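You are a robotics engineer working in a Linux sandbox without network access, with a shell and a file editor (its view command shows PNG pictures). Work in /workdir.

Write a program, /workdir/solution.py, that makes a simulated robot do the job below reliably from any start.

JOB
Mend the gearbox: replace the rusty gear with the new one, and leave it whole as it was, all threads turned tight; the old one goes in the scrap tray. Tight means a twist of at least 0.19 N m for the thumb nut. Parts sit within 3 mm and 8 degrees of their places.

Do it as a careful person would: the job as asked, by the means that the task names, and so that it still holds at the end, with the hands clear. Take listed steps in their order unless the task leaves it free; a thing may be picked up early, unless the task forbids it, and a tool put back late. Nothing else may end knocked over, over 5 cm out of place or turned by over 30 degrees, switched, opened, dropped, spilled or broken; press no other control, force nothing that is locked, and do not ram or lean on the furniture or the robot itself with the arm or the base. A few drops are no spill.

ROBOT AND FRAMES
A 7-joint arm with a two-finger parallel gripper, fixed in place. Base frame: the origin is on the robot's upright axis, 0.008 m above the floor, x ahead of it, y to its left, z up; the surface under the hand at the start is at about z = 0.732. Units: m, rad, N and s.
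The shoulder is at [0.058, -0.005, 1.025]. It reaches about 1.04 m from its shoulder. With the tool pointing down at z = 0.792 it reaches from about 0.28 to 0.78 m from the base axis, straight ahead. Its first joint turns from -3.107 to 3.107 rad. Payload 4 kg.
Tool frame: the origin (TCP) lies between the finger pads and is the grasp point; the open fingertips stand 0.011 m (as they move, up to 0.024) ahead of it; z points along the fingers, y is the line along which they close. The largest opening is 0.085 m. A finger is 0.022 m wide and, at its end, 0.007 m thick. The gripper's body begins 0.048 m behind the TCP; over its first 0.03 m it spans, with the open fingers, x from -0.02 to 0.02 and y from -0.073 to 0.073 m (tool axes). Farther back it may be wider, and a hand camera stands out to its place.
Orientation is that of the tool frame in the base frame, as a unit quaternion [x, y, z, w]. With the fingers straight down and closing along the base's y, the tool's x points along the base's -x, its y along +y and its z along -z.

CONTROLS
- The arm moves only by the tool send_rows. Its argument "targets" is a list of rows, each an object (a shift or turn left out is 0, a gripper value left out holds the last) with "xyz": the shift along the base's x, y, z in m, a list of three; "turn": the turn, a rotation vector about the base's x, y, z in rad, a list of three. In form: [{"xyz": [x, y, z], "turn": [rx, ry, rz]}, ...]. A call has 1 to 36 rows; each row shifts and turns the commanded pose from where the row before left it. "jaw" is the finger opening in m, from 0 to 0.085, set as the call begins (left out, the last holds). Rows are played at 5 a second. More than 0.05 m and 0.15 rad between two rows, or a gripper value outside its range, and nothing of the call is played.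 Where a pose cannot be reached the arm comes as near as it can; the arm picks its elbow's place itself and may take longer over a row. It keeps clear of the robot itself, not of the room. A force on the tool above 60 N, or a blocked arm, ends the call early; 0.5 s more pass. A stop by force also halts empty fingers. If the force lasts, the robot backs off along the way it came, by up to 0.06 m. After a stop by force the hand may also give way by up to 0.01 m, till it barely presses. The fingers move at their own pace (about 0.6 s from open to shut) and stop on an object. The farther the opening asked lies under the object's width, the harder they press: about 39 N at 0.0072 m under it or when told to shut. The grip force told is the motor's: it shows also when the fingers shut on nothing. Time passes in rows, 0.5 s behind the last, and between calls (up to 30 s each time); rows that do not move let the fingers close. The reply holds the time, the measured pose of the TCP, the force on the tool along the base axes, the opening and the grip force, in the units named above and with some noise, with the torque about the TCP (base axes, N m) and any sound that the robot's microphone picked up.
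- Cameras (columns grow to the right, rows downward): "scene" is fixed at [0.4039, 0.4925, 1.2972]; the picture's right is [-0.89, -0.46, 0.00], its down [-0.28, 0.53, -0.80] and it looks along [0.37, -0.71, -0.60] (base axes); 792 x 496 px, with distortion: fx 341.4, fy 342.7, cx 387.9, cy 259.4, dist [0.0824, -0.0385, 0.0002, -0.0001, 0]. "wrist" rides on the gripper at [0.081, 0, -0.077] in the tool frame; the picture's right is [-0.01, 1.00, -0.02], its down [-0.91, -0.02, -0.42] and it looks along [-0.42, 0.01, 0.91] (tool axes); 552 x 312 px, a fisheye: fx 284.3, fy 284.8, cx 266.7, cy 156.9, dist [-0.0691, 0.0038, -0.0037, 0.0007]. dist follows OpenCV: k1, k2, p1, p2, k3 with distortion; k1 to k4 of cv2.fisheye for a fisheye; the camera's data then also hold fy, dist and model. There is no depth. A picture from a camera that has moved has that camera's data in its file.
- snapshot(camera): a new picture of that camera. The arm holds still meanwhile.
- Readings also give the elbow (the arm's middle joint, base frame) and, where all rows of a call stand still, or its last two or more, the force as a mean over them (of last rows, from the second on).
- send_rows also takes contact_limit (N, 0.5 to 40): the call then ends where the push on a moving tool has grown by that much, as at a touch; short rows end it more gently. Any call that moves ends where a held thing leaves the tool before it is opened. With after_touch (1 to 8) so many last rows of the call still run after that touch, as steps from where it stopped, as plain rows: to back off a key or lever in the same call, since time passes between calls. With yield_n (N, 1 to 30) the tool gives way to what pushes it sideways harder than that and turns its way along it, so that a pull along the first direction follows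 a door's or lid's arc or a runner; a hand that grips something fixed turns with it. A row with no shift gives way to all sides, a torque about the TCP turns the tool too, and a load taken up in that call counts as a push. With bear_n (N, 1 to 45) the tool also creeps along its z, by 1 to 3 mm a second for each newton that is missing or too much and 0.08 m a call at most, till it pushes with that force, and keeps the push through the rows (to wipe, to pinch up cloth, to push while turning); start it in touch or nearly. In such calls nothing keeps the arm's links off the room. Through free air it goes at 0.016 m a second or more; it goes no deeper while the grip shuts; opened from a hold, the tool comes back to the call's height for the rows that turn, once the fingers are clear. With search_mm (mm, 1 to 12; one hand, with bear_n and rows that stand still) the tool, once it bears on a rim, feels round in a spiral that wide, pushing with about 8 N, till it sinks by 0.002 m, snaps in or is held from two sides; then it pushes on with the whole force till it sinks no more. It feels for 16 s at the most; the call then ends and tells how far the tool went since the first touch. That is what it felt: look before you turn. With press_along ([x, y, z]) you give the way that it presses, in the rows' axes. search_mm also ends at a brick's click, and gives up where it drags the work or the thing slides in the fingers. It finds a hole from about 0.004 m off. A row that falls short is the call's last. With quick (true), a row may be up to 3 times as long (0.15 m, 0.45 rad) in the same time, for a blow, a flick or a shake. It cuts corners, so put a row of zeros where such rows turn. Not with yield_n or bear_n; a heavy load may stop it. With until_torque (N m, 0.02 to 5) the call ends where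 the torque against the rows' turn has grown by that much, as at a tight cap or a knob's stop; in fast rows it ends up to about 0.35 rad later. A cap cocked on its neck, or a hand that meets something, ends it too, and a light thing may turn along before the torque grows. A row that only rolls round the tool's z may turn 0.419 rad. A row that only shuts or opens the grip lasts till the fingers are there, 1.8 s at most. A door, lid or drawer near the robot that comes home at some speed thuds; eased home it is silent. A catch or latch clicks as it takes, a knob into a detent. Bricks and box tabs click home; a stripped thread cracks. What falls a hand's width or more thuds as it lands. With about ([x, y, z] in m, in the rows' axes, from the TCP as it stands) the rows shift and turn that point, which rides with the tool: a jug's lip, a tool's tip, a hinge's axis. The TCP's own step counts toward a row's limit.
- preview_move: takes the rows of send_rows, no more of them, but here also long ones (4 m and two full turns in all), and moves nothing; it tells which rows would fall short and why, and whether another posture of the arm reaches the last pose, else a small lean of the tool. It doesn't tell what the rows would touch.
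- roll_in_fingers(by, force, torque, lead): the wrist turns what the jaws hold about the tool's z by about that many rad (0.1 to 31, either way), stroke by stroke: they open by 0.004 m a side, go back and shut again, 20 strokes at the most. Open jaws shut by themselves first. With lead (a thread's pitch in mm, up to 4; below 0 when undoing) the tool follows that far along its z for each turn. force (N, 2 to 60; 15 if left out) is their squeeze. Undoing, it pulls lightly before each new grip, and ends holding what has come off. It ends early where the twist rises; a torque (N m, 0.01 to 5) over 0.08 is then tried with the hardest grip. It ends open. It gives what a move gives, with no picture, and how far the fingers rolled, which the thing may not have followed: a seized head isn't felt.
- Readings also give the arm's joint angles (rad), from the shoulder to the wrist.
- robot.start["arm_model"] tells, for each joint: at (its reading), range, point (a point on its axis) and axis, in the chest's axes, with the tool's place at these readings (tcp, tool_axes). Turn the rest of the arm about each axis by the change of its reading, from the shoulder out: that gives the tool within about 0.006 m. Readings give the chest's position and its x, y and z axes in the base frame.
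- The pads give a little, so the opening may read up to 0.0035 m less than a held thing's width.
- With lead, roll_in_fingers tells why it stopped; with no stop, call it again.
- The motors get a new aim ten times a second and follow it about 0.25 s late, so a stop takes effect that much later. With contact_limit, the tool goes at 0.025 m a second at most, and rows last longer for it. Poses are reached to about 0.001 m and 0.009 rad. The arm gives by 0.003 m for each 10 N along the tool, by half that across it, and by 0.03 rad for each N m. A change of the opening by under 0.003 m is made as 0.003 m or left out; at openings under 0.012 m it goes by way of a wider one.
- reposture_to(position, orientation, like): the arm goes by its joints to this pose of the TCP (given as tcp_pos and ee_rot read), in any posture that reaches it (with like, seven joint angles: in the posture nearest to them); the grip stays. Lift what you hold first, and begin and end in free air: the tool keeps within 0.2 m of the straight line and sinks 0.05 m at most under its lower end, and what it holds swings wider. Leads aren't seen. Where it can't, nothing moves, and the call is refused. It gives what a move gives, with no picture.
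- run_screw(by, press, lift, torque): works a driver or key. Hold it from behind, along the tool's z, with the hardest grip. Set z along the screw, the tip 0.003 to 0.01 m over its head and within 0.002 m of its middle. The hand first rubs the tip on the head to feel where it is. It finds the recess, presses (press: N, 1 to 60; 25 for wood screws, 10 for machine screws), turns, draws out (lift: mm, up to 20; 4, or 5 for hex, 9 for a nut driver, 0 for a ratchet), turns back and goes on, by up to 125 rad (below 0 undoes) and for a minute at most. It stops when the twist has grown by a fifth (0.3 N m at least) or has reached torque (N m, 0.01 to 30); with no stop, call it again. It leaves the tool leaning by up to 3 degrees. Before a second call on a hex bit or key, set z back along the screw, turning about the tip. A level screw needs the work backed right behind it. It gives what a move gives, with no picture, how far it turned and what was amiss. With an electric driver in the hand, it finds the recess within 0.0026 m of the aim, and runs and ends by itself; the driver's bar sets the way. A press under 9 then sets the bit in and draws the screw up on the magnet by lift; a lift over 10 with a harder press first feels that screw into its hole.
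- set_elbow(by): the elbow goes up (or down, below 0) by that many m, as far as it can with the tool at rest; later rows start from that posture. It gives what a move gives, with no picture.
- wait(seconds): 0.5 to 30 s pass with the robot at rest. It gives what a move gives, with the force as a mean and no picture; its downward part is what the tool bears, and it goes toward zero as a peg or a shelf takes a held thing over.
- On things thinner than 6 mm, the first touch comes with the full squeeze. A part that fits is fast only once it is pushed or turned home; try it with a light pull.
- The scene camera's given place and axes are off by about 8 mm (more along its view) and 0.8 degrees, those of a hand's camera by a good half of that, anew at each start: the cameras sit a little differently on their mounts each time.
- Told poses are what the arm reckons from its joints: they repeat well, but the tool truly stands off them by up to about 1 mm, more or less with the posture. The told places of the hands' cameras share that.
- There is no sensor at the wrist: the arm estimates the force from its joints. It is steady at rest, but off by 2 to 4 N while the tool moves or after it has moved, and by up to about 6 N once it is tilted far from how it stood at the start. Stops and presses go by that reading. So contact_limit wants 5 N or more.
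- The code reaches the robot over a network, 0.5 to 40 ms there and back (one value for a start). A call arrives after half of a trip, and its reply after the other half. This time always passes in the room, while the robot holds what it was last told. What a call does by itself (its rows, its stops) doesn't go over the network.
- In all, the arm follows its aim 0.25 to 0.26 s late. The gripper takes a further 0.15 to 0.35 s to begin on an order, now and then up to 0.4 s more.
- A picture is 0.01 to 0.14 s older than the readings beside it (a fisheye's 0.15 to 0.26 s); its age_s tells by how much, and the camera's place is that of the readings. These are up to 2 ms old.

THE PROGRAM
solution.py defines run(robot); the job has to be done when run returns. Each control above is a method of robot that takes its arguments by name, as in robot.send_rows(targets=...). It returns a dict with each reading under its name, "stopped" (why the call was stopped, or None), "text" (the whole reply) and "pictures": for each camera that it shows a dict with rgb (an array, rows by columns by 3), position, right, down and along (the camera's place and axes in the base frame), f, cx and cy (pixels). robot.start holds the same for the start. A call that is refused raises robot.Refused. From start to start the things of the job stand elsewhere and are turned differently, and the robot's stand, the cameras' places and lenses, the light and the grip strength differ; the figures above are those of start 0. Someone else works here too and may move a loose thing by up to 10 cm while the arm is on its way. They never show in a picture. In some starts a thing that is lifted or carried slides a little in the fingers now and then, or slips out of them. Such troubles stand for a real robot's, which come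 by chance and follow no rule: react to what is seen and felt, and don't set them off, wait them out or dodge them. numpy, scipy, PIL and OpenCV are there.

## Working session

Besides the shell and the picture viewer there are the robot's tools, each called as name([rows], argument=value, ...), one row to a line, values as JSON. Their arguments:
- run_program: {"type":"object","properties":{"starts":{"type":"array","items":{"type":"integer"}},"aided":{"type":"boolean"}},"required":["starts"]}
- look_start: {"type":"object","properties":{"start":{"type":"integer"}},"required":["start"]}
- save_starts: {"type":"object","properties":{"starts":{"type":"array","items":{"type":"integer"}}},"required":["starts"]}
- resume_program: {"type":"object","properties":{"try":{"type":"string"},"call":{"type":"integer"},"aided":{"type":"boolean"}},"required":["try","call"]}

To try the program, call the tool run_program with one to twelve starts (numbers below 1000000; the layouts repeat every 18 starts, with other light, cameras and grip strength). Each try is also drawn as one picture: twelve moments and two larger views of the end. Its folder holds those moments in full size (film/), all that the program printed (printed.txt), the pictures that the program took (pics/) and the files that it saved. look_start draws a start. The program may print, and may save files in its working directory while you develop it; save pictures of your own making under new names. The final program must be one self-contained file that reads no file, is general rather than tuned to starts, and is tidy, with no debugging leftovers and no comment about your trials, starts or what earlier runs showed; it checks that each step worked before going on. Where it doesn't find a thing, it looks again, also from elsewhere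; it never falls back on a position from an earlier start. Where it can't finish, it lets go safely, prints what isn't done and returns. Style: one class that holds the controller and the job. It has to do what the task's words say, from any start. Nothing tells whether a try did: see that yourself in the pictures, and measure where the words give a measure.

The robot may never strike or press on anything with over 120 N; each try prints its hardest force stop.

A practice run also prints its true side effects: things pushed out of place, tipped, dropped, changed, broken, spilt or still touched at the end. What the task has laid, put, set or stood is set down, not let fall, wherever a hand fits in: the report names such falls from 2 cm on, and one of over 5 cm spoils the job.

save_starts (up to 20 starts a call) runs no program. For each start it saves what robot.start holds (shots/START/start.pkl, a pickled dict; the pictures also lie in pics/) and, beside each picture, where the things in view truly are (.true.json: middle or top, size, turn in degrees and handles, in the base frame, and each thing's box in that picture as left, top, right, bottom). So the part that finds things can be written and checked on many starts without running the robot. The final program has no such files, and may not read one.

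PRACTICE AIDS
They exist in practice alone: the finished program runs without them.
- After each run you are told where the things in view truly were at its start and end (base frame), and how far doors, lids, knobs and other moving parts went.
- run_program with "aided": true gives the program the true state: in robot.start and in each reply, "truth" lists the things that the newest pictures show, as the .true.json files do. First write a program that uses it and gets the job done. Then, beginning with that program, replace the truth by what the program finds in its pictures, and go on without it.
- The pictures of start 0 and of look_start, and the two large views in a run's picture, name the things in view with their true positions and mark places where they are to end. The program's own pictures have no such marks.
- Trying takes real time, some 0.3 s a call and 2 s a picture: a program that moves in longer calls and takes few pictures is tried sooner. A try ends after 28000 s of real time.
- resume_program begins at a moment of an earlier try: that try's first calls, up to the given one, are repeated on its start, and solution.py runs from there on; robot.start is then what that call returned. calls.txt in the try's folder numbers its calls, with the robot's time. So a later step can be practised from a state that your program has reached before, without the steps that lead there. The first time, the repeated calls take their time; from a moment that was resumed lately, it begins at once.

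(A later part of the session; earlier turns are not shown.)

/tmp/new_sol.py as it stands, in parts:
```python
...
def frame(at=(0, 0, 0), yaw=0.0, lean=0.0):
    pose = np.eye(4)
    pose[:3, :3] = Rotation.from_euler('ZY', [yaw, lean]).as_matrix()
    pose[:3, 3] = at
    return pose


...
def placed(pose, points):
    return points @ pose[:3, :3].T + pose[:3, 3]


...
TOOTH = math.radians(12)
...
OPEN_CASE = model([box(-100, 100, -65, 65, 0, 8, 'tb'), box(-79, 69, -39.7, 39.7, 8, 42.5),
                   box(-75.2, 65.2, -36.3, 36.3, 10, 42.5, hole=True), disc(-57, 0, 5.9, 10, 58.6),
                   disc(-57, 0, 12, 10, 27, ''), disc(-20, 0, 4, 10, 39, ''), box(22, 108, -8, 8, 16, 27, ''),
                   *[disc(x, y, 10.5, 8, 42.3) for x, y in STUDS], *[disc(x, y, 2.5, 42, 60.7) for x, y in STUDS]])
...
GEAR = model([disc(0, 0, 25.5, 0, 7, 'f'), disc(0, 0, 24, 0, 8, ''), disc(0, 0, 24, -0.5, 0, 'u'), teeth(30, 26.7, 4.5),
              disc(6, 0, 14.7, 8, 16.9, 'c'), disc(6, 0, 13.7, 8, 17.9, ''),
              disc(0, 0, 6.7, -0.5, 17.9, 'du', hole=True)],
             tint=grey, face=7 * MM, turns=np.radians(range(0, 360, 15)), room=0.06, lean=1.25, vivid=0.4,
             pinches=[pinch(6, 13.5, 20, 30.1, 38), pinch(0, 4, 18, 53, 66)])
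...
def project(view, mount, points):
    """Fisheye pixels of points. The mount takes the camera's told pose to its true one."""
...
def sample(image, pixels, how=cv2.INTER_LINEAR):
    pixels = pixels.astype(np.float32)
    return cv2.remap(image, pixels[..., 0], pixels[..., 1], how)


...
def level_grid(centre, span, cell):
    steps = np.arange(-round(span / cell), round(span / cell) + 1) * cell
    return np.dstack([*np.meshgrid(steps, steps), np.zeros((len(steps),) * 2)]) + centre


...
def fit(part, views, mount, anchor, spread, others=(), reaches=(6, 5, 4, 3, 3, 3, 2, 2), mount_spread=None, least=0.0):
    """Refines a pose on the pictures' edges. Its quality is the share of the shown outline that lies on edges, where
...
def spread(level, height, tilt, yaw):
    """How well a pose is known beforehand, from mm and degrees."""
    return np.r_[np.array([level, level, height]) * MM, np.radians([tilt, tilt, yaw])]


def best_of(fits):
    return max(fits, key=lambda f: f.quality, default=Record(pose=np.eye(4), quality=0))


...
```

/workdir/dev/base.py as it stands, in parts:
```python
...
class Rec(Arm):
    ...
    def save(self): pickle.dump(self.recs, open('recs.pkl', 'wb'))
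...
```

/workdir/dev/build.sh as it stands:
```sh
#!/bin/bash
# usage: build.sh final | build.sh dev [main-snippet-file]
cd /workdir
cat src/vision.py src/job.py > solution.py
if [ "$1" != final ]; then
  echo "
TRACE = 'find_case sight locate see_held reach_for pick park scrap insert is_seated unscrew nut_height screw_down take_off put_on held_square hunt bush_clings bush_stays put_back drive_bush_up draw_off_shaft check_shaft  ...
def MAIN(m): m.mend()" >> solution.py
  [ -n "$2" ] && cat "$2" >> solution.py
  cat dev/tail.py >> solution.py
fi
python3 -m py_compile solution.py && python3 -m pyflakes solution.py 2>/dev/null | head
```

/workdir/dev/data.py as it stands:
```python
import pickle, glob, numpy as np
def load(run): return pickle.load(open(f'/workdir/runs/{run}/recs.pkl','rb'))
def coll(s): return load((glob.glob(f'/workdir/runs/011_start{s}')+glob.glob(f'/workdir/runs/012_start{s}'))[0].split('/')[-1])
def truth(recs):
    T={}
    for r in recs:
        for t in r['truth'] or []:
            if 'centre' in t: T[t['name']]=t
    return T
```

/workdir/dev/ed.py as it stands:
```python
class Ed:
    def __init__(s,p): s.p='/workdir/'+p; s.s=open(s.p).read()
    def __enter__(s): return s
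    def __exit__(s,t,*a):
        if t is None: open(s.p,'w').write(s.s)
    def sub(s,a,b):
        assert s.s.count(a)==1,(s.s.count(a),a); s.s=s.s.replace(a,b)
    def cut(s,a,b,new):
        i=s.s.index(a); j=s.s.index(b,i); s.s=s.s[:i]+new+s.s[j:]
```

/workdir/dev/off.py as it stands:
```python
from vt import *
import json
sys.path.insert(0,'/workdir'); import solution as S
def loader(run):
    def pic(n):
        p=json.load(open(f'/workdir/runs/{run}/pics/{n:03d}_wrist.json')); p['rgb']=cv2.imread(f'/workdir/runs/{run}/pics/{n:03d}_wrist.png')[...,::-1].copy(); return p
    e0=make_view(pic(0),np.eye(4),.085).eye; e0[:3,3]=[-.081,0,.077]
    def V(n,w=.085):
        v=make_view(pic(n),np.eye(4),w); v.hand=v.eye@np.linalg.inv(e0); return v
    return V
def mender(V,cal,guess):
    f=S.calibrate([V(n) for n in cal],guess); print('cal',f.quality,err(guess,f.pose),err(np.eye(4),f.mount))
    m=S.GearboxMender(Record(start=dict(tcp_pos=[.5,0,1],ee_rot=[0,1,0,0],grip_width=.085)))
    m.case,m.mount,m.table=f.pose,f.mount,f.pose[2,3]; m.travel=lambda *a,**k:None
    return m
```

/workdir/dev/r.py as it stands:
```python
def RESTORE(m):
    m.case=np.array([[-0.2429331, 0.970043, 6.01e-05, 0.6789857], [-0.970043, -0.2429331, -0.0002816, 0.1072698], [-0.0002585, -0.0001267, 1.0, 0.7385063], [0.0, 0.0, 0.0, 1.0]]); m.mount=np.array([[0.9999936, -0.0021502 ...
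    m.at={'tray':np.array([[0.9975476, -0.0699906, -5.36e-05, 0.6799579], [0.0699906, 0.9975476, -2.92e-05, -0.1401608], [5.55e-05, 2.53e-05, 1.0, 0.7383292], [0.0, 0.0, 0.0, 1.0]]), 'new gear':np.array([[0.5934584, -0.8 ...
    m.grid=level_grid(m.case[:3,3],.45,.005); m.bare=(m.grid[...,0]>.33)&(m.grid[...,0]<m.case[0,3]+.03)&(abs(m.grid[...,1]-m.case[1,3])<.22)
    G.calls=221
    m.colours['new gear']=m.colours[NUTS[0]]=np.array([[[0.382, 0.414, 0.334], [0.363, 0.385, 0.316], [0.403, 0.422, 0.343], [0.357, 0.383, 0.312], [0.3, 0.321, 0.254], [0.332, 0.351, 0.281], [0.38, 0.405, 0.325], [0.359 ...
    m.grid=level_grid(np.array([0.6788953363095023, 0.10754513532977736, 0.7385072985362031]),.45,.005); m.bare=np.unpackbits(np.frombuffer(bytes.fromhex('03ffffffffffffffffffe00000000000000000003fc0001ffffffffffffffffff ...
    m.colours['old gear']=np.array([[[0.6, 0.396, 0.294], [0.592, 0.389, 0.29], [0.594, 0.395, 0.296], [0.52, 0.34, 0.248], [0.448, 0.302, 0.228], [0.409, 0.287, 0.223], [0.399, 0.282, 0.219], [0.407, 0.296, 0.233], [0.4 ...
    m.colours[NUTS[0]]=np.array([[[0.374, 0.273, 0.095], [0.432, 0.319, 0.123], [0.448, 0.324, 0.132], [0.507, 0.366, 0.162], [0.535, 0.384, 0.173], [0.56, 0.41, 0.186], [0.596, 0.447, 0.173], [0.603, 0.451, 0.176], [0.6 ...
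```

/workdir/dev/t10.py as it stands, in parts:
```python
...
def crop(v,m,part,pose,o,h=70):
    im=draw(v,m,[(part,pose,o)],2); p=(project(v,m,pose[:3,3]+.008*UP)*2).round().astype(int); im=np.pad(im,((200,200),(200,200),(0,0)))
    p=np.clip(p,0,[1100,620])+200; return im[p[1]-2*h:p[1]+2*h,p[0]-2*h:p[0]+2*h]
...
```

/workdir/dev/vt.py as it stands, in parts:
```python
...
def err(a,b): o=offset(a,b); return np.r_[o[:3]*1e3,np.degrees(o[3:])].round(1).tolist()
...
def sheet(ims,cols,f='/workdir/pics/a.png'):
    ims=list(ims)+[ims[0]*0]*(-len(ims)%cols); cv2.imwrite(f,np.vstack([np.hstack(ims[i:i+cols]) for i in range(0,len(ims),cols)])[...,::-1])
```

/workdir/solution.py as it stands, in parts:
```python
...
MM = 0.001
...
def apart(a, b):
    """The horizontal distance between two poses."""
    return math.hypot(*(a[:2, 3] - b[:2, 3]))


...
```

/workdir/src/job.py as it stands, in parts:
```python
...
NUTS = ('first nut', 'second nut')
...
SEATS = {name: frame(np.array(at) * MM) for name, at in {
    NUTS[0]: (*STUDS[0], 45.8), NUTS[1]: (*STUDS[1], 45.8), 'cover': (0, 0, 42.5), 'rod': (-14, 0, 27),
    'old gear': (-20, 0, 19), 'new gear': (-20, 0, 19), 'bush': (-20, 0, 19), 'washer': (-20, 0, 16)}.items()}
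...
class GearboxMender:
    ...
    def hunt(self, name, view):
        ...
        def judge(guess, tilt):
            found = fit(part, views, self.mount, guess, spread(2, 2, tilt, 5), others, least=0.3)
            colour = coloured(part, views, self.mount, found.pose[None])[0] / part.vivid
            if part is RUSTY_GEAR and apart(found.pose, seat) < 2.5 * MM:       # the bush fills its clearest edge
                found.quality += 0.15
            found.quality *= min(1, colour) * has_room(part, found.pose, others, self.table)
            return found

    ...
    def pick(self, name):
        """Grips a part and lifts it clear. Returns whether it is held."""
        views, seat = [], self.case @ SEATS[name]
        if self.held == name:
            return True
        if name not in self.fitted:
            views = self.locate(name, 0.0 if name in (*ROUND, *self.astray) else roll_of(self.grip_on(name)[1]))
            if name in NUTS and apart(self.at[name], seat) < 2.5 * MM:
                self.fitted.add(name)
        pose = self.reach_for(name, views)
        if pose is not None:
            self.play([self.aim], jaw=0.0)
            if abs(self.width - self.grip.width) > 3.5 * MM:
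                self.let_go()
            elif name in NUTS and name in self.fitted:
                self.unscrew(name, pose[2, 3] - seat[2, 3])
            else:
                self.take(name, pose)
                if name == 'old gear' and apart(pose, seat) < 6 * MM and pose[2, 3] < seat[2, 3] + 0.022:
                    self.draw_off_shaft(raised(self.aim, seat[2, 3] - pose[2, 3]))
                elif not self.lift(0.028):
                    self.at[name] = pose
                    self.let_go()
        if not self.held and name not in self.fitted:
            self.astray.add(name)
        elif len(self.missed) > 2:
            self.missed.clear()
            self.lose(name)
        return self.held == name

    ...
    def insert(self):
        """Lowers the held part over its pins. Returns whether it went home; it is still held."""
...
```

View /workdir/pics/a.png

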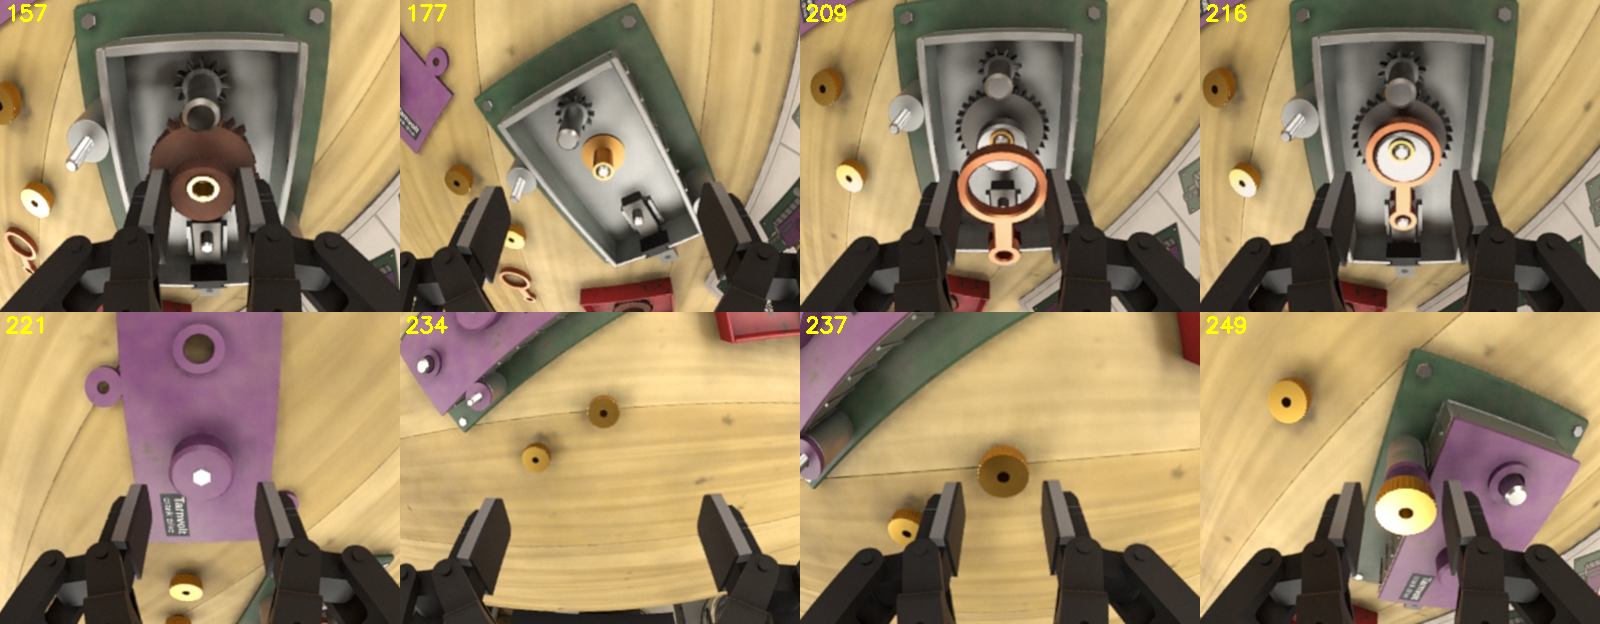

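```bash
cd /workdir/dev && cat > o309.py <<'EOF'
from off import *
V=loader('092_start309'); m=mender(V,(19,21,24,26),frame((.706,.119,.738),math.radians(-54)))
seat=m.case@S.SEATS['new gear']; ims=[]
for n in (198,209):
    v=V(n,.038)
    f=best_of(fit(GEAR,[v],m.mount,seat@frame(yaw=t),spread(.7,2,1,4),[(OPEN_CASE,m.case)]) for t in (0,-TOOTH,TOOTH)); print(n,round(f.quality,2),err(seat,f.pose))
for n in (149,159,188,190,198,216):
    v=V(n,.038); g=level_grid(np.array([-.05,0,.027]),.025,.0002)
    im=(sample(v.rgb,project(v,m.mount,placed(m.case,g)),cv2.INTER_CUBIC).clip(0,1)**.7*255).astype(np.uint8)
    cv2.line(im,(0,125),(250,125),(255,0,0),1); cv2.putText(im,str(n),(5,20),0,.7,(255,255,0),2); ims.append(im)
sheet(ims,6)
EOF
python3 o309.py; sed -n '150,168p' ../runs/092_start309/calls.txt | awk '{printf "%s:%s:%s ", $1,$2,substr($4,1,4)}'
```

```text
cal 0.816598955310505 [0.2, -0.1, -3.9, 0.0, 0.0, -0.7] [-2.0, 1.4, 2.4, 0.1, 0.2, 0.1]
198 0.82 [-0.1, 0.3, 0.4, -0.3, -1.4, -0.5]
209 0.66 [-0.2, 0.3, 0.7, -0.4, -1.1, -0.4]
150:449.7:send 151:452.4:send 152:459.2:send 153:459.2:snap 154:461.4:send 155:461.4:snap 156:463.3:send 157:465.1:send 158:472.3:send 159:473.4:send 160:475.6:send 161:477.4:send 162:477.4:snap 163:486.7:send 164:486.7:snap 165:495.3:send 166:495.4:snap 167:497.1:send 168:499.4:send 
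```

View /workdir/pics/a.png

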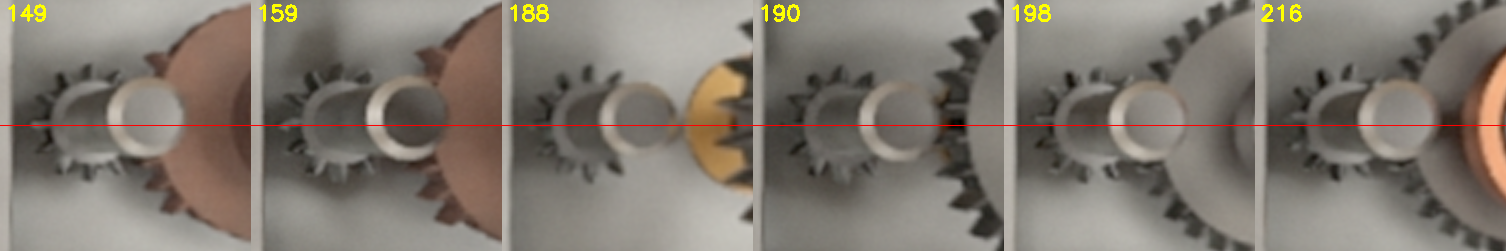

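```bash
cd /workdir/dev && cat > pin.py <<'EOF'
from vt import *
import glob,os
n=0; ends=[]
for d in sorted(glob.glob('/workdir/runs/0[3-9]*_*')):
    if not os.path.exists(d+'/recs.pkl'): continue
    try: R=load(d.split('/')[-1])
    except Exception: continue
    seq=[]
    for r in R:
        T={t['name']:t for t in r.get('truth') or [] if 'yaw' in t}
        if 'drive pinion' in T and 'gear case' in T:
            y=round((T['drive pinion']['yaw']-T['gear case']['yaw']+180)%360-180)
            if not seq or abs(y-seq[-1][1])>2: seq.append((r['tag'][:10],y))
    if seq:
        n+=1; ends.append(abs(seq[-1][1]))
        if max(abs(y) for _,y in seq)>9: print(d[-12:],seq[:9])
print(n,np.histogram(ends,[0,3,6,9,15,30,181])[0])
EOF
python3 pin.py
```

```text
/033_start43 [('', 0), ('put_on', -12)]
/033_start44 [('', 0), ('put_on', -6), ('put_on', -17)]
/033_start46 [('', 0), ('put_on', 11)]
/036_start73 [('', 0), ('follow_cas', 65)]
/037_start73 [('', 65)]
058_start174 [('', -12), ('', -37), ('', -48), ('', -80), ('', -114), ('', -143), ('', -175), ('', 156), ('', 126)]
062_start174 [('', 1), ('', 4), ('', 19), ('', 23)]
201 [154  23  15   4   2   3]
```

```bash
cd /workdir && cat > /tmp/e4.py <<'EOF'
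import sys; sys.path.insert(0,'dev')
from ed import Ed
with Ed('src/job.py') as e:
    e.sub('''            if name in NUTS and apart(self.at[name], seat) < 2.5 * MM:
                self.fitted.add(name)
''','''            sunk_back = name == 'old gear' and self.at[name][2, 3] < seat[2, 3] + 3 * MM
            if (name in NUTS or sunk_back) and apart(self.at[name], seat) < 2.5 * MM:
                self.fitted.add(name)
''')
    e.sub('''                found.quality += 0.15
''','''                found.quality += 0.15 * max(found.pose[:3, 0] @ seat[:3, 0], 0)
''')
EOF
python3 /tmp/e4.py; dev/build.sh final; awk 'length>120' solution.py; diff solution.py dev/solution_092.py
```

```text
1030c1030
<                 found.quality += 0.15 * max(found.pose[:3, 0] @ seat[:3, 0], 0)
---
>                 found.quality += 0.15
1155,1156c1155
<             sunk_back = name == 'old gear' and self.at[name][2, 3] < seat[2, 3] + 3 * MM
<             if (name in NUTS or sunk_back) and apart(self.at[name], seat) < 2.5 * MM:
---
>             if name in NUTS and apart(self.at[name], seat) < 2.5 * MM:
```

run_program(starts=[301,312,313,314,315,316,317,318,319,320,321,322])

```text
start 301: the program ran to its end; ended at 935 s after 340 calls; force stops 0; side effects: none; picture: runs/093_start301/film.png
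truly, at the start (base frame, m): gear case middle [0.575, 0.135, 0.776], turned -132.0 degrees; gear middle [0.73, 0.437, 0.763], turned 157.0 degrees; drive pinion middle [0.613, 0.177, 0.785], turned -132.0 degrees; drive slider middle [0.532, 0.086, 0.772], turned -132.0 degrees; slider wiper middle [0.531, 0.085, 0.78], turned -132.0 degrees; gear case cover middle [0.579, 0.139, 0.797], turned -132.0 degrees; thumb nut middle [0.565, 0.198, 0.799], turned -132.0 degrees; thumb nut middle [0.586, 0.072, 0.799], turned -132.0 degrees; scrap tray top [0.707, -0.13, 0.749], turned -103.0 degrees; scrap tray middle [0.707, -0.13, 0.758], turned -103.0 degrees; green work t-shirt middle [0.762, -0.359, 0.805], its own corners (two of the hem, then the upper outer ends) [[0.805, -0.28, 0.752], [0.783, -0.318, 0.752], [0.726, -0.28, 0.768], [0.743, -0.276, 0.751]], the middle of its top edge [0.752, -0.377, 0.847], 10% lying open; small laundry basket middle [0.757, -0.366, 0.79], turned -97.0 degrees
truly, at the end (base frame, m): gear case middle [0.575, 0.135, 0.776], turned -132.0 degrees; drive pinion middle [0.613, 0.178, 0.785], turned -137.0 degrees; drive slider middle [0.532, 0.085, 0.772], turned -131.0 degrees; slider wiper middle [0.531, 0.084, 0.78], turned -132.0 degrees; gear case cover middle [0.58, 0.139, 0.797], turned -131.0 degrees; thumb nut middle [0.565, 0.198, 0.799], turned 57.0 degrees; thumb nut middle [0.586, 0.072, 0.799], turned 57.0 degrees; rusty gear middle [0.708, -0.129, 0.758], turned -165.0 degrees; scrap tray top [0.707, -0.13, 0.749], turned -103.0 degrees; scrap tray middle [0.707, -0.13, 0.758], turned -103.0 degrees; gearbox leaflet middle [0.958, 0.076, 0.878], turned -110.0 degrees; gear board middle [0.726, 0.42, 0.754],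 turned -103.0 degrees
The gearbox is mended.

start 312: the program ran to its end; ended at 878 s after 301 calls; force stops 0; side effects: none; picture: runs/093_start312/film.png
truly, at the start (base frame, m): gear case middle [0.666, 0.039, 0.777], turned -85.0 degrees; gear middle [0.727, 0.242, 0.764], turned 175.0 degrees; drive pinion middle [0.66, 0.096, 0.786], turned -85.0 degrees; drive slider middle [0.672, -0.025, 0.773], turned -85.0 degrees; gear case cover middle [0.665, 0.044, 0.798], turned -85.0 degrees; thumb nut middle [0.612, 0.074, 0.8], turned -85.0 degrees; thumb nut middle [0.719, 0.004, 0.8], turned -85.0 degrees; scrap tray top [0.722, -0.194, 0.75], turned -89.0 degrees; scrap tray middle [0.722, -0.194, 0.759], turned -89.0 degrees
truly, at the end (base frame, m): gear case middle [0.666, 0.039, 0.777], turned -85.0 degrees; drive pinion middle [0.661, 0.096, 0.786], turned -84.0 degrees; drive slider middle [0.672, -0.025, 0.773], turned -85.0 degrees; slider wiper middle [0.672, -0.027, 0.781], turned -85.0 degrees; gear case cover middle [0.666, 0.044, 0.798], turned -85.0 degrees; thumb nut middle [0.612, 0.074, 0.8], turned 105.0 degrees; thumb nut middle [0.719, 0.004, 0.8], turned 111.0 degrees; rusty gear middle [0.723, -0.194, 0.759], turned -106.0 degrees; scrap tray top [0.722, -0.194, 0.75], turned -89.0 degrees; scrap tray middle [0.722, -0.194, 0.759], turned -89.0 degrees; gearbox leaflet middle [1.002, 0.066, 0.879], turned -88.0 degrees; gear board middle [0.739, 0.322, 0.755], turned -92.0 degrees
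The gearbox is mended.

start 313: the program ran to its end; ended at 917 s after 328 calls; force stops 0; side effects: none; picture: runs/093_start313/film.png
truly, at the start (base frame, m): gear case middle [0.61, -0.047, 0.777], turned -88.0 degrees; gear middle [0.79, 0.196, 0.755], turned 145.0 degrees; drive pinion middle [0.609, 0.009, 0.786], turned -88.0 degrees; drive slider middle [0.612, -0.112, 0.773], turned -88.0 degrees; gear case cover middle [0.61, -0.042, 0.798], turned -88.0 degrees; thumb nut middle [0.559, -0.009, 0.8], turned -88.0 degrees; thumb nut middle [0.662, -0.086, 0.8], turned -88.0 degrees; scrap tray top [0.686, -0.254, 0.75], turned -125.0 degrees
truly, at the end (base frame, m): gear case middle [0.61, -0.048, 0.777], turned -88.0 degrees; drive pinion middle [0.608, 0.009, 0.786], turned -89.0 degrees; drive slider middle [0.612, -0.112, 0.773], turned -88.0 degrees; slider wiper middle [0.612, -0.115, 0.781], turned -88.0 degrees; gear case cover middle [0.61, -0.043, 0.798], turned -88.0 degrees; thumb nut middle [0.559, -0.009, 0.8], turned 107.0 degrees; thumb nut middle [0.661, -0.086, 0.8], turned 100.0 degrees; rusty gear middle [0.687, -0.253, 0.759], turned -106.0 degrees; scrap tray top [0.686, -0.254, 0.75], turned -125.0 degrees; scrap tray middle [0.686, -0.254, 0.759], turned -125.0 degrees; gearbox leaflet middle [0.926, 0.015, 0.879], turned -97.0 degrees; gear board middle [0.656, 0.298, 0.755], turned -128.0 degrees
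The gearbox is mended.

start 314: the program ran to its end; ended at 958 s after 346 calls; force stops 0; side effects: none; picture: runs/093_start314/film.png
truly, at the start (base frame, m): gear case middle [0.66, 0.015, 0.771], turned -137.0 degrees; gear middle [0.794, 0.255, 0.759], turned 37.0 degrees; drive pinion middle [0.702, 0.054, 0.78], turned -137.0 degrees; drive slider middle [0.613, -0.029, 0.768], turned -137.0 degrees; gear case cover middle [0.664, 0.019, 0.792], turned -137.0 degrees; thumb nut middle [0.655, 0.079, 0.794], turned -137.0 degrees; thumb nut middle [0.665, -0.049, 0.794], turned -137.0 degrees; scrap tray top [0.746, -0.215, 0.745], turned -111.0 degrees
truly, at the end (base frame, m): gear case middle [0.66, 0.015, 0.771], turned -137.0 degrees; drive pinion middle [0.701, 0.054, 0.78], turned -137.0 degrees; drive slider middle [0.613, -0.029, 0.768], turned -137.0 degrees; slider wiper middle [0.611, -0.03, 0.775], turned -137.0 degrees; gear case cover middle [0.664, 0.019, 0.792], turned -137.0 degrees; thumb nut middle [0.655, 0.079, 0.794], turned 56.0 degrees; thumb nut middle [0.665, -0.049, 0.794], turned 50.0 degrees; rusty gear middle [0.738, -0.212, 0.754], turned -162.0 degrees; scrap tray top [0.746, -0.215, 0.745], turned -111.0 degrees; scrap tray middle [0.746, -0.215, 0.753], turned -111.0 degrees; gearbox leaflet middle [0.962, 0.035, 0.874], turned -99.0 degrees; gear board middle [0.71, 0.322, 0.749], turned -83.0 degrees
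The gearbox is mended.

start 315: the program ran to its end; ended at 853 s after 303 calls; force stops 0; side effects: none; picture: runs/093_start315/film.png
truly, at the start (base frame, m): gear case middle [0.603, 0.05, 0.766], turned -36.0 degrees; gear middle [0.696, 0.294, 0.754], turned -52.0 degrees; drive pinion middle [0.557, 0.083, 0.775], turned -36.0 degrees; drive slider middle [0.655, 0.011, 0.763], turned -36.0 degrees; gear case cover middle [0.599, 0.053, 0.787], turned -36.0 degrees; thumb nut middle [0.541, 0.033, 0.789], turned -36.0 degrees; thumb nut middle [0.665, 0.066, 0.789], turned -36.0 degrees; scrap tray top [0.646, -0.202, 0.74], turned -82.0 degrees; scrap tray middle [0.646, -0.202, 0.748], turned -82.0 degrees; green work t-shirt middle [0.759, -0.435, 0.795], its own corners (two of the hem, then the upper outer ends) [[0.798, -0.353, 0.742], [0.778, -0.392, 0.742], [0.718, -0.358, 0.759], [0.736, -0.353, 0.742]], the middle of its top edge [0.75, -0.453, 0.837], 10% lying open; small laundry basket middle [0.754, -0.442, 0.781], turned -93.0 degrees
truly, at the end (base frame, m): gear case middle [0.603, 0.049, 0.766], turned -36.0 degrees; drive pinion middle [0.557, 0.083, 0.775], turned -36.0 degrees; drive slider middle [0.655, 0.011, 0.763], turned -36.0 degrees; slider wiper middle [0.657, 0.01, 0.77], turned -36.0 degrees; gear case cover middle [0.6, 0.053, 0.787], turned -37.0 degrees; thumb nut middle [0.541, 0.033, 0.789], turned 142.0 degrees; thumb nut middle [0.665, 0.066, 0.789], turned 156.0 degrees; rusty gear middle [0.645, -0.201, 0.749], turned -56.0 degrees; scrap tray top [0.646, -0.202, 0.74], turned -82.0 degrees; gearbox leaflet middle [0.927, -0.008, 0.868], turned -80.0 degrees; scrap tray middle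 [0.646, -0.202, 0.748], turned -82.0 degrees; gear board middle [0.659, 0.333, 0.744], turned -88.0 degrees
truly, parts that move: brown shipping carton back top flap turns from 90 (shut) to 0 (open) degrees: 0 at the start, 0 to 0 on the way, 0 at the end
The gearbox is mended.

start 316: the program ran to its end; ended at 865 s after 304 calls; force stops 0; side effects: none; picture: runs/093_start316/film.png
truly, at the start (base frame, m): gear case middle [0.554, 0.098, 0.77], turned -91.0 degrees; gear middle [0.593, 0.32, 0.757], turned 92.0 degrees; drive pinion middle [0.555, 0.155, 0.779], turned -91.0 degrees; drive slider middle [0.553, 0.033, 0.766], turned -91.0 degrees; slider wiper middle [0.553, 0.031, 0.774], turned -91.0 degrees; gear case cover middle [0.554, 0.103, 0.791], turned -91.0 degrees; thumb nut middle [0.505, 0.139, 0.793], turned -91.0 degrees; thumb nut middle [0.603, 0.057, 0.793], turned -91.0 degrees; scrap tray top [0.684, -0.105, 0.743], turned -39.0 degrees; scrap tray middle [0.684, -0.105, 0.752], turned -39.0 degrees
truly, at the end (base frame, m): gear case middle [0.554, 0.098, 0.77], turned -91.0 degrees; drive pinion middle [0.554, 0.155, 0.779], turned -92.0 degrees; drive slider middle [0.553, 0.033, 0.766], turned -91.0 degrees; slider wiper middle [0.553, 0.031, 0.774], turned -91.0 degrees; gear case cover middle [0.554, 0.102, 0.791], turned -91.0 degrees; thumb nut middle [0.504, 0.139, 0.793], turned 86.0 degrees; thumb nut middle [0.603, 0.057, 0.793], turned 81.0 degrees; rusty gear middle [0.685, -0.104, 0.752], turned -116.0 degrees; scrap tray top [0.684, -0.105, 0.743], turned -39.0 degrees; scrap tray middle [0.684, -0.105, 0.752], turned -39.0 degrees; gearbox leaflet middle [0.873, 0.19, 0.872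], turned -83.0 degrees; gear board middle [0.589, 0.411, 0.748], turned -84.0 degrees
truly, parts that move: brown shipping carton back bottom flap turns from 90 (shut) to 0 (open) degrees: 0 at the start, 0 to 0 on the way, 0 at the end
The gearbox is mended.

start 317: the program ran to its end; ended at 965 s after 329 calls; force stops 0; side effects: none; picture: runs/093_start317/film.png
truly, at the start (base frame, m): gear case middle [0.679, 0.107, 0.769], turned -104.0 degrees; gear middle [0.739, 0.332, 0.757], turned 54.0 degrees; drive pinion middle [0.693, 0.162, 0.778], turned -104.0 degrees; drive slider middle [0.664, 0.044, 0.766], turned -104.0 degrees; slider wiper middle [0.663, 0.042, 0.773], turned -104.0 degrees; gear case cover middle [0.68, 0.112, 0.79], turned -104.0 degrees; thumb nut middle [0.64, 0.158, 0.792], turned -104.0 degrees; thumb nut middle [0.718, 0.056, 0.792], turned -104.0 degrees; scrap tray top [0.68, -0.14, 0.743], turned -86.0 degrees; scrap tray middle [0.68, -0.14, 0.751], turned -86.0 degrees; green work t-shirt middle [0.777, -0.348, 0.798], its own corners (two of the hem, then the upper outer ends) [[0.817, -0.266, 0.745], [0.797, -0.305, 0.745], [0.737, -0.271, 0.762], [0.754, -0.266, 0.745]], the middle of its top edge [0.768, -0.366, 0.84], 10% lying open; small laundry basket middle [0.773, -0.355, 0.784], turned -94.0 degrees
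truly, at the end (base frame, m): gear case middle [0.679, 0.107, 0.769], turned -104.0 degrees; drive pinion middle [0.693, 0.162, 0.778], turned -104.0 degrees; drive slider middle [0.664, 0.044, 0.766], turned -104.0 degrees; slider wiper middle [0.663, 0.042, 0.773], turned -104.0 degrees; gear case cover middle [0.681, 0.112, 0.79], turned -104.0 degrees; thumb nut middle [0.64, 0.158, 0.792], turned 83.0 degrees; thumb nut middle [0.718, 0.056, 0.792], turned 85.0 degrees; rusty gear middle [0.681, -0.14, 0.752], turned -130.0 degrees; scrap tray top [0.68, -0.14, 0.743], turned -86.0 degrees; scrap tray middle [0.68, -0.14, 0.751], turned -86.0 degrees; gearbox leaflet middle [0.932, 0.109, 0.871], turned -97.0 degrees; gear board middle [0.726, 0.426, 0.747], turned -96.0 degrees
truly, parts that move: brown shipping carton back bottom flap turns from 90 (shut) to 0 (open) degrees: 0 at the start, 0 to 0 on the way, 0 at the end; brown shipping carton right bottom flap turns from 90 (shut) to 0 (open) degrees: -0 at the start, -0 to -0 on the way, -0 at the end
The gearbox is mended.

start 318: the program ran to its end; ended at 1002 s after 354 calls; force stops 0; side effects: none; picture: runs/093_start318/film.png
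truly, at the start (base frame, m): gear case middle [0.669, 0.258, 0.763], turned -144.0 degrees; gear middle [0.703, 0.494, 0.75], turned -126.0 degrees; drive pinion middle [0.715, 0.292, 0.772], turned -144.0 degrees; drive slider middle [0.616, 0.22, 0.759], turned -144.0 degrees; slider wiper middle [0.614, 0.219, 0.766], turned -144.0 degrees; gear case cover middle [0.673, 0.261, 0.784], turned -144.0 degrees; thumb nut middle [0.672, 0.322, 0.786], turned -144.0 degrees; thumb nut middle [0.666, 0.194, 0.786], turned -144.0 degrees; scrap tray top [0.762, -0.015, 0.736], turned -41.0 degrees; scrap tray middle [0.762, -0.015, 0.745], turned -41.0 degrees
truly, at the end (base frame, m): gear case middle [0.669, 0.258, 0.763], turned -144.0 degrees; drive pinion middle [0.715, 0.291, 0.772], turned -143.0 degrees; drive slider middle [0.617, 0.221, 0.759], turned -145.0 degrees; slider wiper middle [0.615, 0.219, 0.766], turned -144.0 degrees; gear case cover middle [0.673, 0.261, 0.784], turned -144.0 degrees; thumb nut middle [0.672, 0.322, 0.786], turned 45.0 degrees; thumb nut middle [0.665, 0.194, 0.786], turned 45.0 degrees; rusty gear middle [0.762, -0.014, 0.745], turned 110.0 degrees; scrap tray top [0.762, -0.015, 0.736], turned -41.0 degrees; scrap tray middle [0.762, -0.015, 0.745], turned -41.0 degrees; gearbox leaflet middle [0.954, 0.29, 0.865], turned -78.0 degrees; gear board middle [0.655, 0.516, 0.741], turned -101.0 degrees
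the old gear slipped out of the fingers
the old gear slipped out of the fingers
The gearbox is mended.

start 319: the program ran to its end; ended at 1044 s after 375 calls; force stops 0; side effects: none; picture: runs/093_start319/film.png
truly, at the start (base frame, m): gear case middle [0.575, 0.135, 0.776], turned -132.0 degrees; gear middle [0.73, 0.437, 0.763], turned 157.0 degrees; drive pinion middle [0.613, 0.177, 0.785], turned -132.0 degrees; drive slider middle [0.532, 0.086, 0.772], turned -132.0 degrees; slider wiper middle [0.531, 0.085, 0.78], turned -132.0 degrees; gear case cover middle [0.579, 0.139, 0.797], turned -132.0 degrees; thumb nut middle [0.565, 0.198, 0.799], turned -132.0 degrees; thumb nut middle [0.586, 0.072, 0.799], turned -132.0 degrees; scrap tray top [0.707, -0.13, 0.749], turned -103.0 degrees; scrap tray middle [0.707, -0.13, 0.758], turned -103.0 degrees
truly, at the end (base frame, m): gear case middle [0.575, 0.135, 0.776], turned -132.0 degrees; drive pinion middle [0.613, 0.177, 0.785], turned -131.0 degrees; drive slider middle [0.532, 0.086, 0.772], turned -132.0 degrees; slider wiper middle [0.531, 0.085, 0.78], turned -132.0 degrees; gear case cover middle [0.579, 0.139, 0.797], turned -132.0 degrees; thumb nut middle [0.564, 0.198, 0.799], turned 58.0 degrees; thumb nut middle [0.586, 0.072, 0.799], turned 61.0 degrees; rusty gear middle [0.708, -0.129, 0.758], turned -165.0 degrees; scrap tray top [0.707, -0.13, 0.749], turned -103.0 degrees; scrap tray middle [0.707, -0.13, 0.758], turned -103.0 degrees; gearbox leaflet middle [0.958, 0.076, 0.878], turned -110.0 degrees; gear board middle [0.726, 0.42, 0.754], turned -103.0 degrees
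The gearbox is mended.

start 320: the program ran to its end; ended at 926 s after 355 calls; force stops 0; side effects: none; picture: runs/093_start320/film.png
truly, at the start (base frame, m): gear case middle [0.54, 0.076, 0.771], turned -155.0 degrees; gear middle [0.696, 0.326, 0.759], turned 111.0 degrees; drive pinion middle [0.592, 0.1, 0.78], turned -155.0 degrees; drive slider middle [0.481, 0.048, 0.768], turned -155.0 degrees; slider wiper middle [0.479, 0.048, 0.775], turned -155.0 degrees; gear case cover middle [0.545, 0.078, 0.792], turned -155.0 degrees; thumb nut middle [0.556, 0.138, 0.794], turned -155.0 degrees; thumb nut middle [0.525, 0.014, 0.794], turned -155.0 degrees; scrap tray top [0.689, -0.134, 0.745], turned -93.0 degrees; scrap tray middle [0.689, -0.134, 0.753], turned -93.0 degrees
truly, at the end (base frame, m): gear case middle [0.54, 0.076, 0.771], turned -155.0 degrees; drive pinion middle [0.592, 0.1, 0.78], turned -155.0 degrees; drive slider middle [0.482, 0.049, 0.768], turned -155.0 degrees; slider wiper middle [0.48, 0.048, 0.775], turned -155.0 degrees; gear case cover middle [0.544, 0.078, 0.792], turned -155.0 degrees; thumb nut middle [0.555, 0.138, 0.794], turned 36.0 degrees; thumb nut middle [0.525, 0.014, 0.794], turned 28.0 degrees; rusty gear middle [0.689, -0.134, 0.754], turned 178.0 degrees; scrap tray top [0.689, -0.134, 0.745], turned -93.0 degrees; scrap tray middle [0.689, -0.134, 0.753], turned -93.0 degrees; gearbox leaflet middle [0.879, 0.127, 0.874], turned -83.0 degrees; gear board middle [0.618, 0.388, 0.749], turned -91.0 degrees
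The gearbox is mended.

start 321: the program ran to its end; ended at 951 s after 342 calls; force stops 0; side effects: none; picture: runs/093_start321/film.png
truly, at the start (base frame, m): gear case middle [0.626, 0.031, 0.766], turned -107.0 degrees; gear middle [0.812, 0.276, 0.754], turned 117.0 degrees; drive pinion middle [0.643, 0.085, 0.775], turned -107.0 degrees; drive slider middle [0.608, -0.032, 0.763], turned -107.0 degrees; gear case cover middle [0.628, 0.035, 0.787], turned -107.0 degrees; thumb nut middle [0.59, 0.083, 0.789], turned -107.0 degrees; thumb nut middle [0.663, -0.022, 0.789], turned -107.0 degrees; scrap tray top [0.731, -0.246, 0.74], turned -95.0 degrees; gear board middle [0.786, 0.289, 0.744], turned -112.0 degrees; scrap tray middle [0.731, -0.246, 0.748], turned -95.0 degrees
truly, at the end (base frame, m): gear case middle [0.626, 0.031, 0.766], turned -107.0 degrees; drive pinion middle [0.643, 0.085, 0.775], turned -107.0 degrees; drive slider middle [0.608, -0.031, 0.763], turned -106.0 degrees; slider wiper middle [0.607, -0.033, 0.77], turned -106.0 degrees; gear case cover middle [0.628, 0.036, 0.787], turned -107.0 degrees; thumb nut middle [0.59, 0.083, 0.789], turned -11.0 degrees; thumb nut middle [0.663, -0.022, 0.789], turned 83.0 degrees; rusty gear middle [0.729, -0.245, 0.749], turned -135.0 degrees; scrap tray top [0.731, -0.246, 0.74], turned -95.0 degrees; scrap tray middle [0.731, -0.246, 0.748], turned -95.0 degrees; gear board middle [0.786, 0.289, 0.744], turned -112.0 degrees; gearbox leaflet middle [1.023, 0.087, 0.868], turned -90.0 degrees
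the new gear slipped out of the fingers
The gearbox is mended.

start 322: the program ran to its end; ended at 993 s after 349 calls; force stops 0; side effects: none; picture: runs/093_start322/film.png
truly, at the start (base frame, m): gear case middle [0.685, 0.185, 0.767], turned -100.0 degrees; gear middle [0.706, 0.469, 0.75], turned -147.0 degrees; drive pinion middle [0.695, 0.24, 0.776], turned -100.0 degrees; drive slider middle [0.674, 0.12, 0.763], turned -100.0 degrees; slider wiper middle [0.674, 0.118, 0.77], turned -100.0 degrees; gear case cover middle [0.686, 0.189, 0.788], turned -100.0 degrees; thumb nut middle [0.643, 0.232, 0.79], turned -100.0 degrees; thumb nut middle [0.728, 0.137, 0.79], turned -100.0 degrees; scrap tray top [0.668, -0.094, 0.74], turned -57.0 degrees; scrap tray middle [0.668, -0.094, 0.749], turned -57.0 degrees
truly, at the end (base frame, m): gear case middle [0.686, 0.185, 0.767], turned -100.0 degrees; drive pinion middle [0.695, 0.24, 0.776], turned -100.0 degrees; drive slider middle [0.675, 0.121, 0.763], turned -100.0 degrees; slider wiper middle [0.674, 0.119, 0.77], turned -100.0 degrees; gear case cover middle [0.687, 0.19, 0.788], turned -100.0 degrees; thumb nut middle [0.643, 0.232, 0.79], turned 91.0 degrees; thumb nut middle [0.728, 0.137, 0.79], turned 90.0 degrees; rusty gear middle [0.668, -0.094, 0.749], turned -129.0 degrees; scrap tray top [0.668, -0.094, 0.74], turned -57.0 degrees; scrap tray middle [0.668, -0.094, 0.749], turned -57.0 degrees; gearbox leaflet middle [0.912, 0.262, 0.869], turned -82.0 degrees; gear board middle [0.594, 0.452, 0.745], turned -68.0 degrees
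The gearbox is mended.
```

```bash
cd /workdir && cmp solution.py runs/093_start322/solution.py && echo same; wc -l solution.py; ls runs | tail -30; for d in runs/093_*; do echo "== $d"; cat $d/printed.txt | tail -12; done
```

```text
same
1563 solution.py
090_start228
090_start229
090_start230
090_start231
090_start232
091_start227
092_start300
092_start301
092_start302
092_start303
092_start304
092_start305
092_start306
092_start307
092_start308
092_start309
092_start310
092_start311
093_start301
093_start312
093_start313
093_start314
093_start315
093_start316
093_start317
093_start318
093_start319
093_start320
093_start321
093_start322
== runs/093_start301
The gearbox is mended.
== runs/093_start312
The gearbox is mended.
== runs/093_start313
The gearbox is mended.
== runs/093_start314
The gearbox is mended.
== runs/093_start315
The gearbox is mended.
== runs/093_start316
The gearbox is mended.
== runs/093_start317
The gearbox is mended.
== runs/093_start318
the old gear slipped out of the fingers
the old gear slipped out of the fingers
The gearbox is mended.
== runs/093_start319
The gearbox is mended.
== runs/093_start320
The gearbox is mended.
== runs/093_start321
the new gear slipped out of the fingers
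The gearbox is mended.
== runs/093_start322
The gearbox is mended.
```

View /workdir/runs/093_start318/film.png

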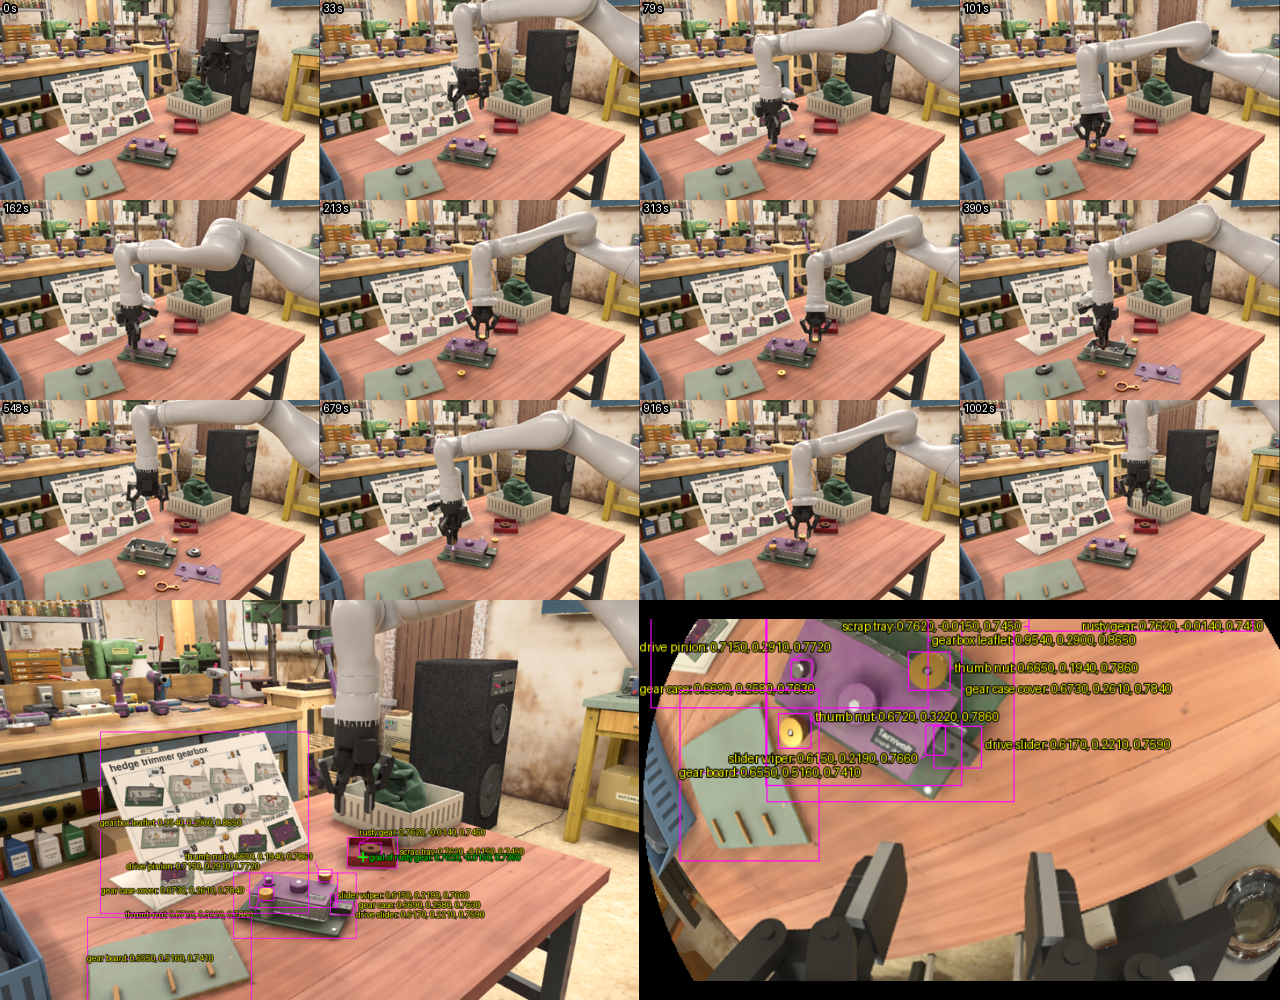

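```bash
cd /workdir && cmp solution.py runs/093_start322/solution.py && echo same; ls runs/093_start322 runs/093_start322/film; python3 - <<'E'
from PIL import Image, ImageDraw
import glob
ds=sorted(glob.glob('runs/093_*'))
W,H=640,400
for k in range(2):
    m=Image.new('RGB',(W*2,H*3))
    for i,d in enumerate(ds[k*6:k*6+6]):
        im=Image.open(d+'/film.png').convert('RGB').crop((0,600,640,1000))
        dr=ImageDraw.Draw(im); dr.rectangle((0,0,110,14),fill=(0,0,0)); dr.text((2,2),d[5:],fill=(255,255,255))
        m.paste(im,((i%2)*W,(i//2)*H))
    m.save(f'pics/ends093_{k}.png')
E
```

```text
same
runs/093_start322:
calls.txt
film
film.png
pics
printed.txt
solution.py

runs/093_start322/film:
00_0s.png
01_33s.png
02_81s.png
03_112s.png
04_154s.png
05_225s.png
06_291s.png
07_408s.png
08_510s.png
09_636s.png
10_900s.png
11_993s.png
```

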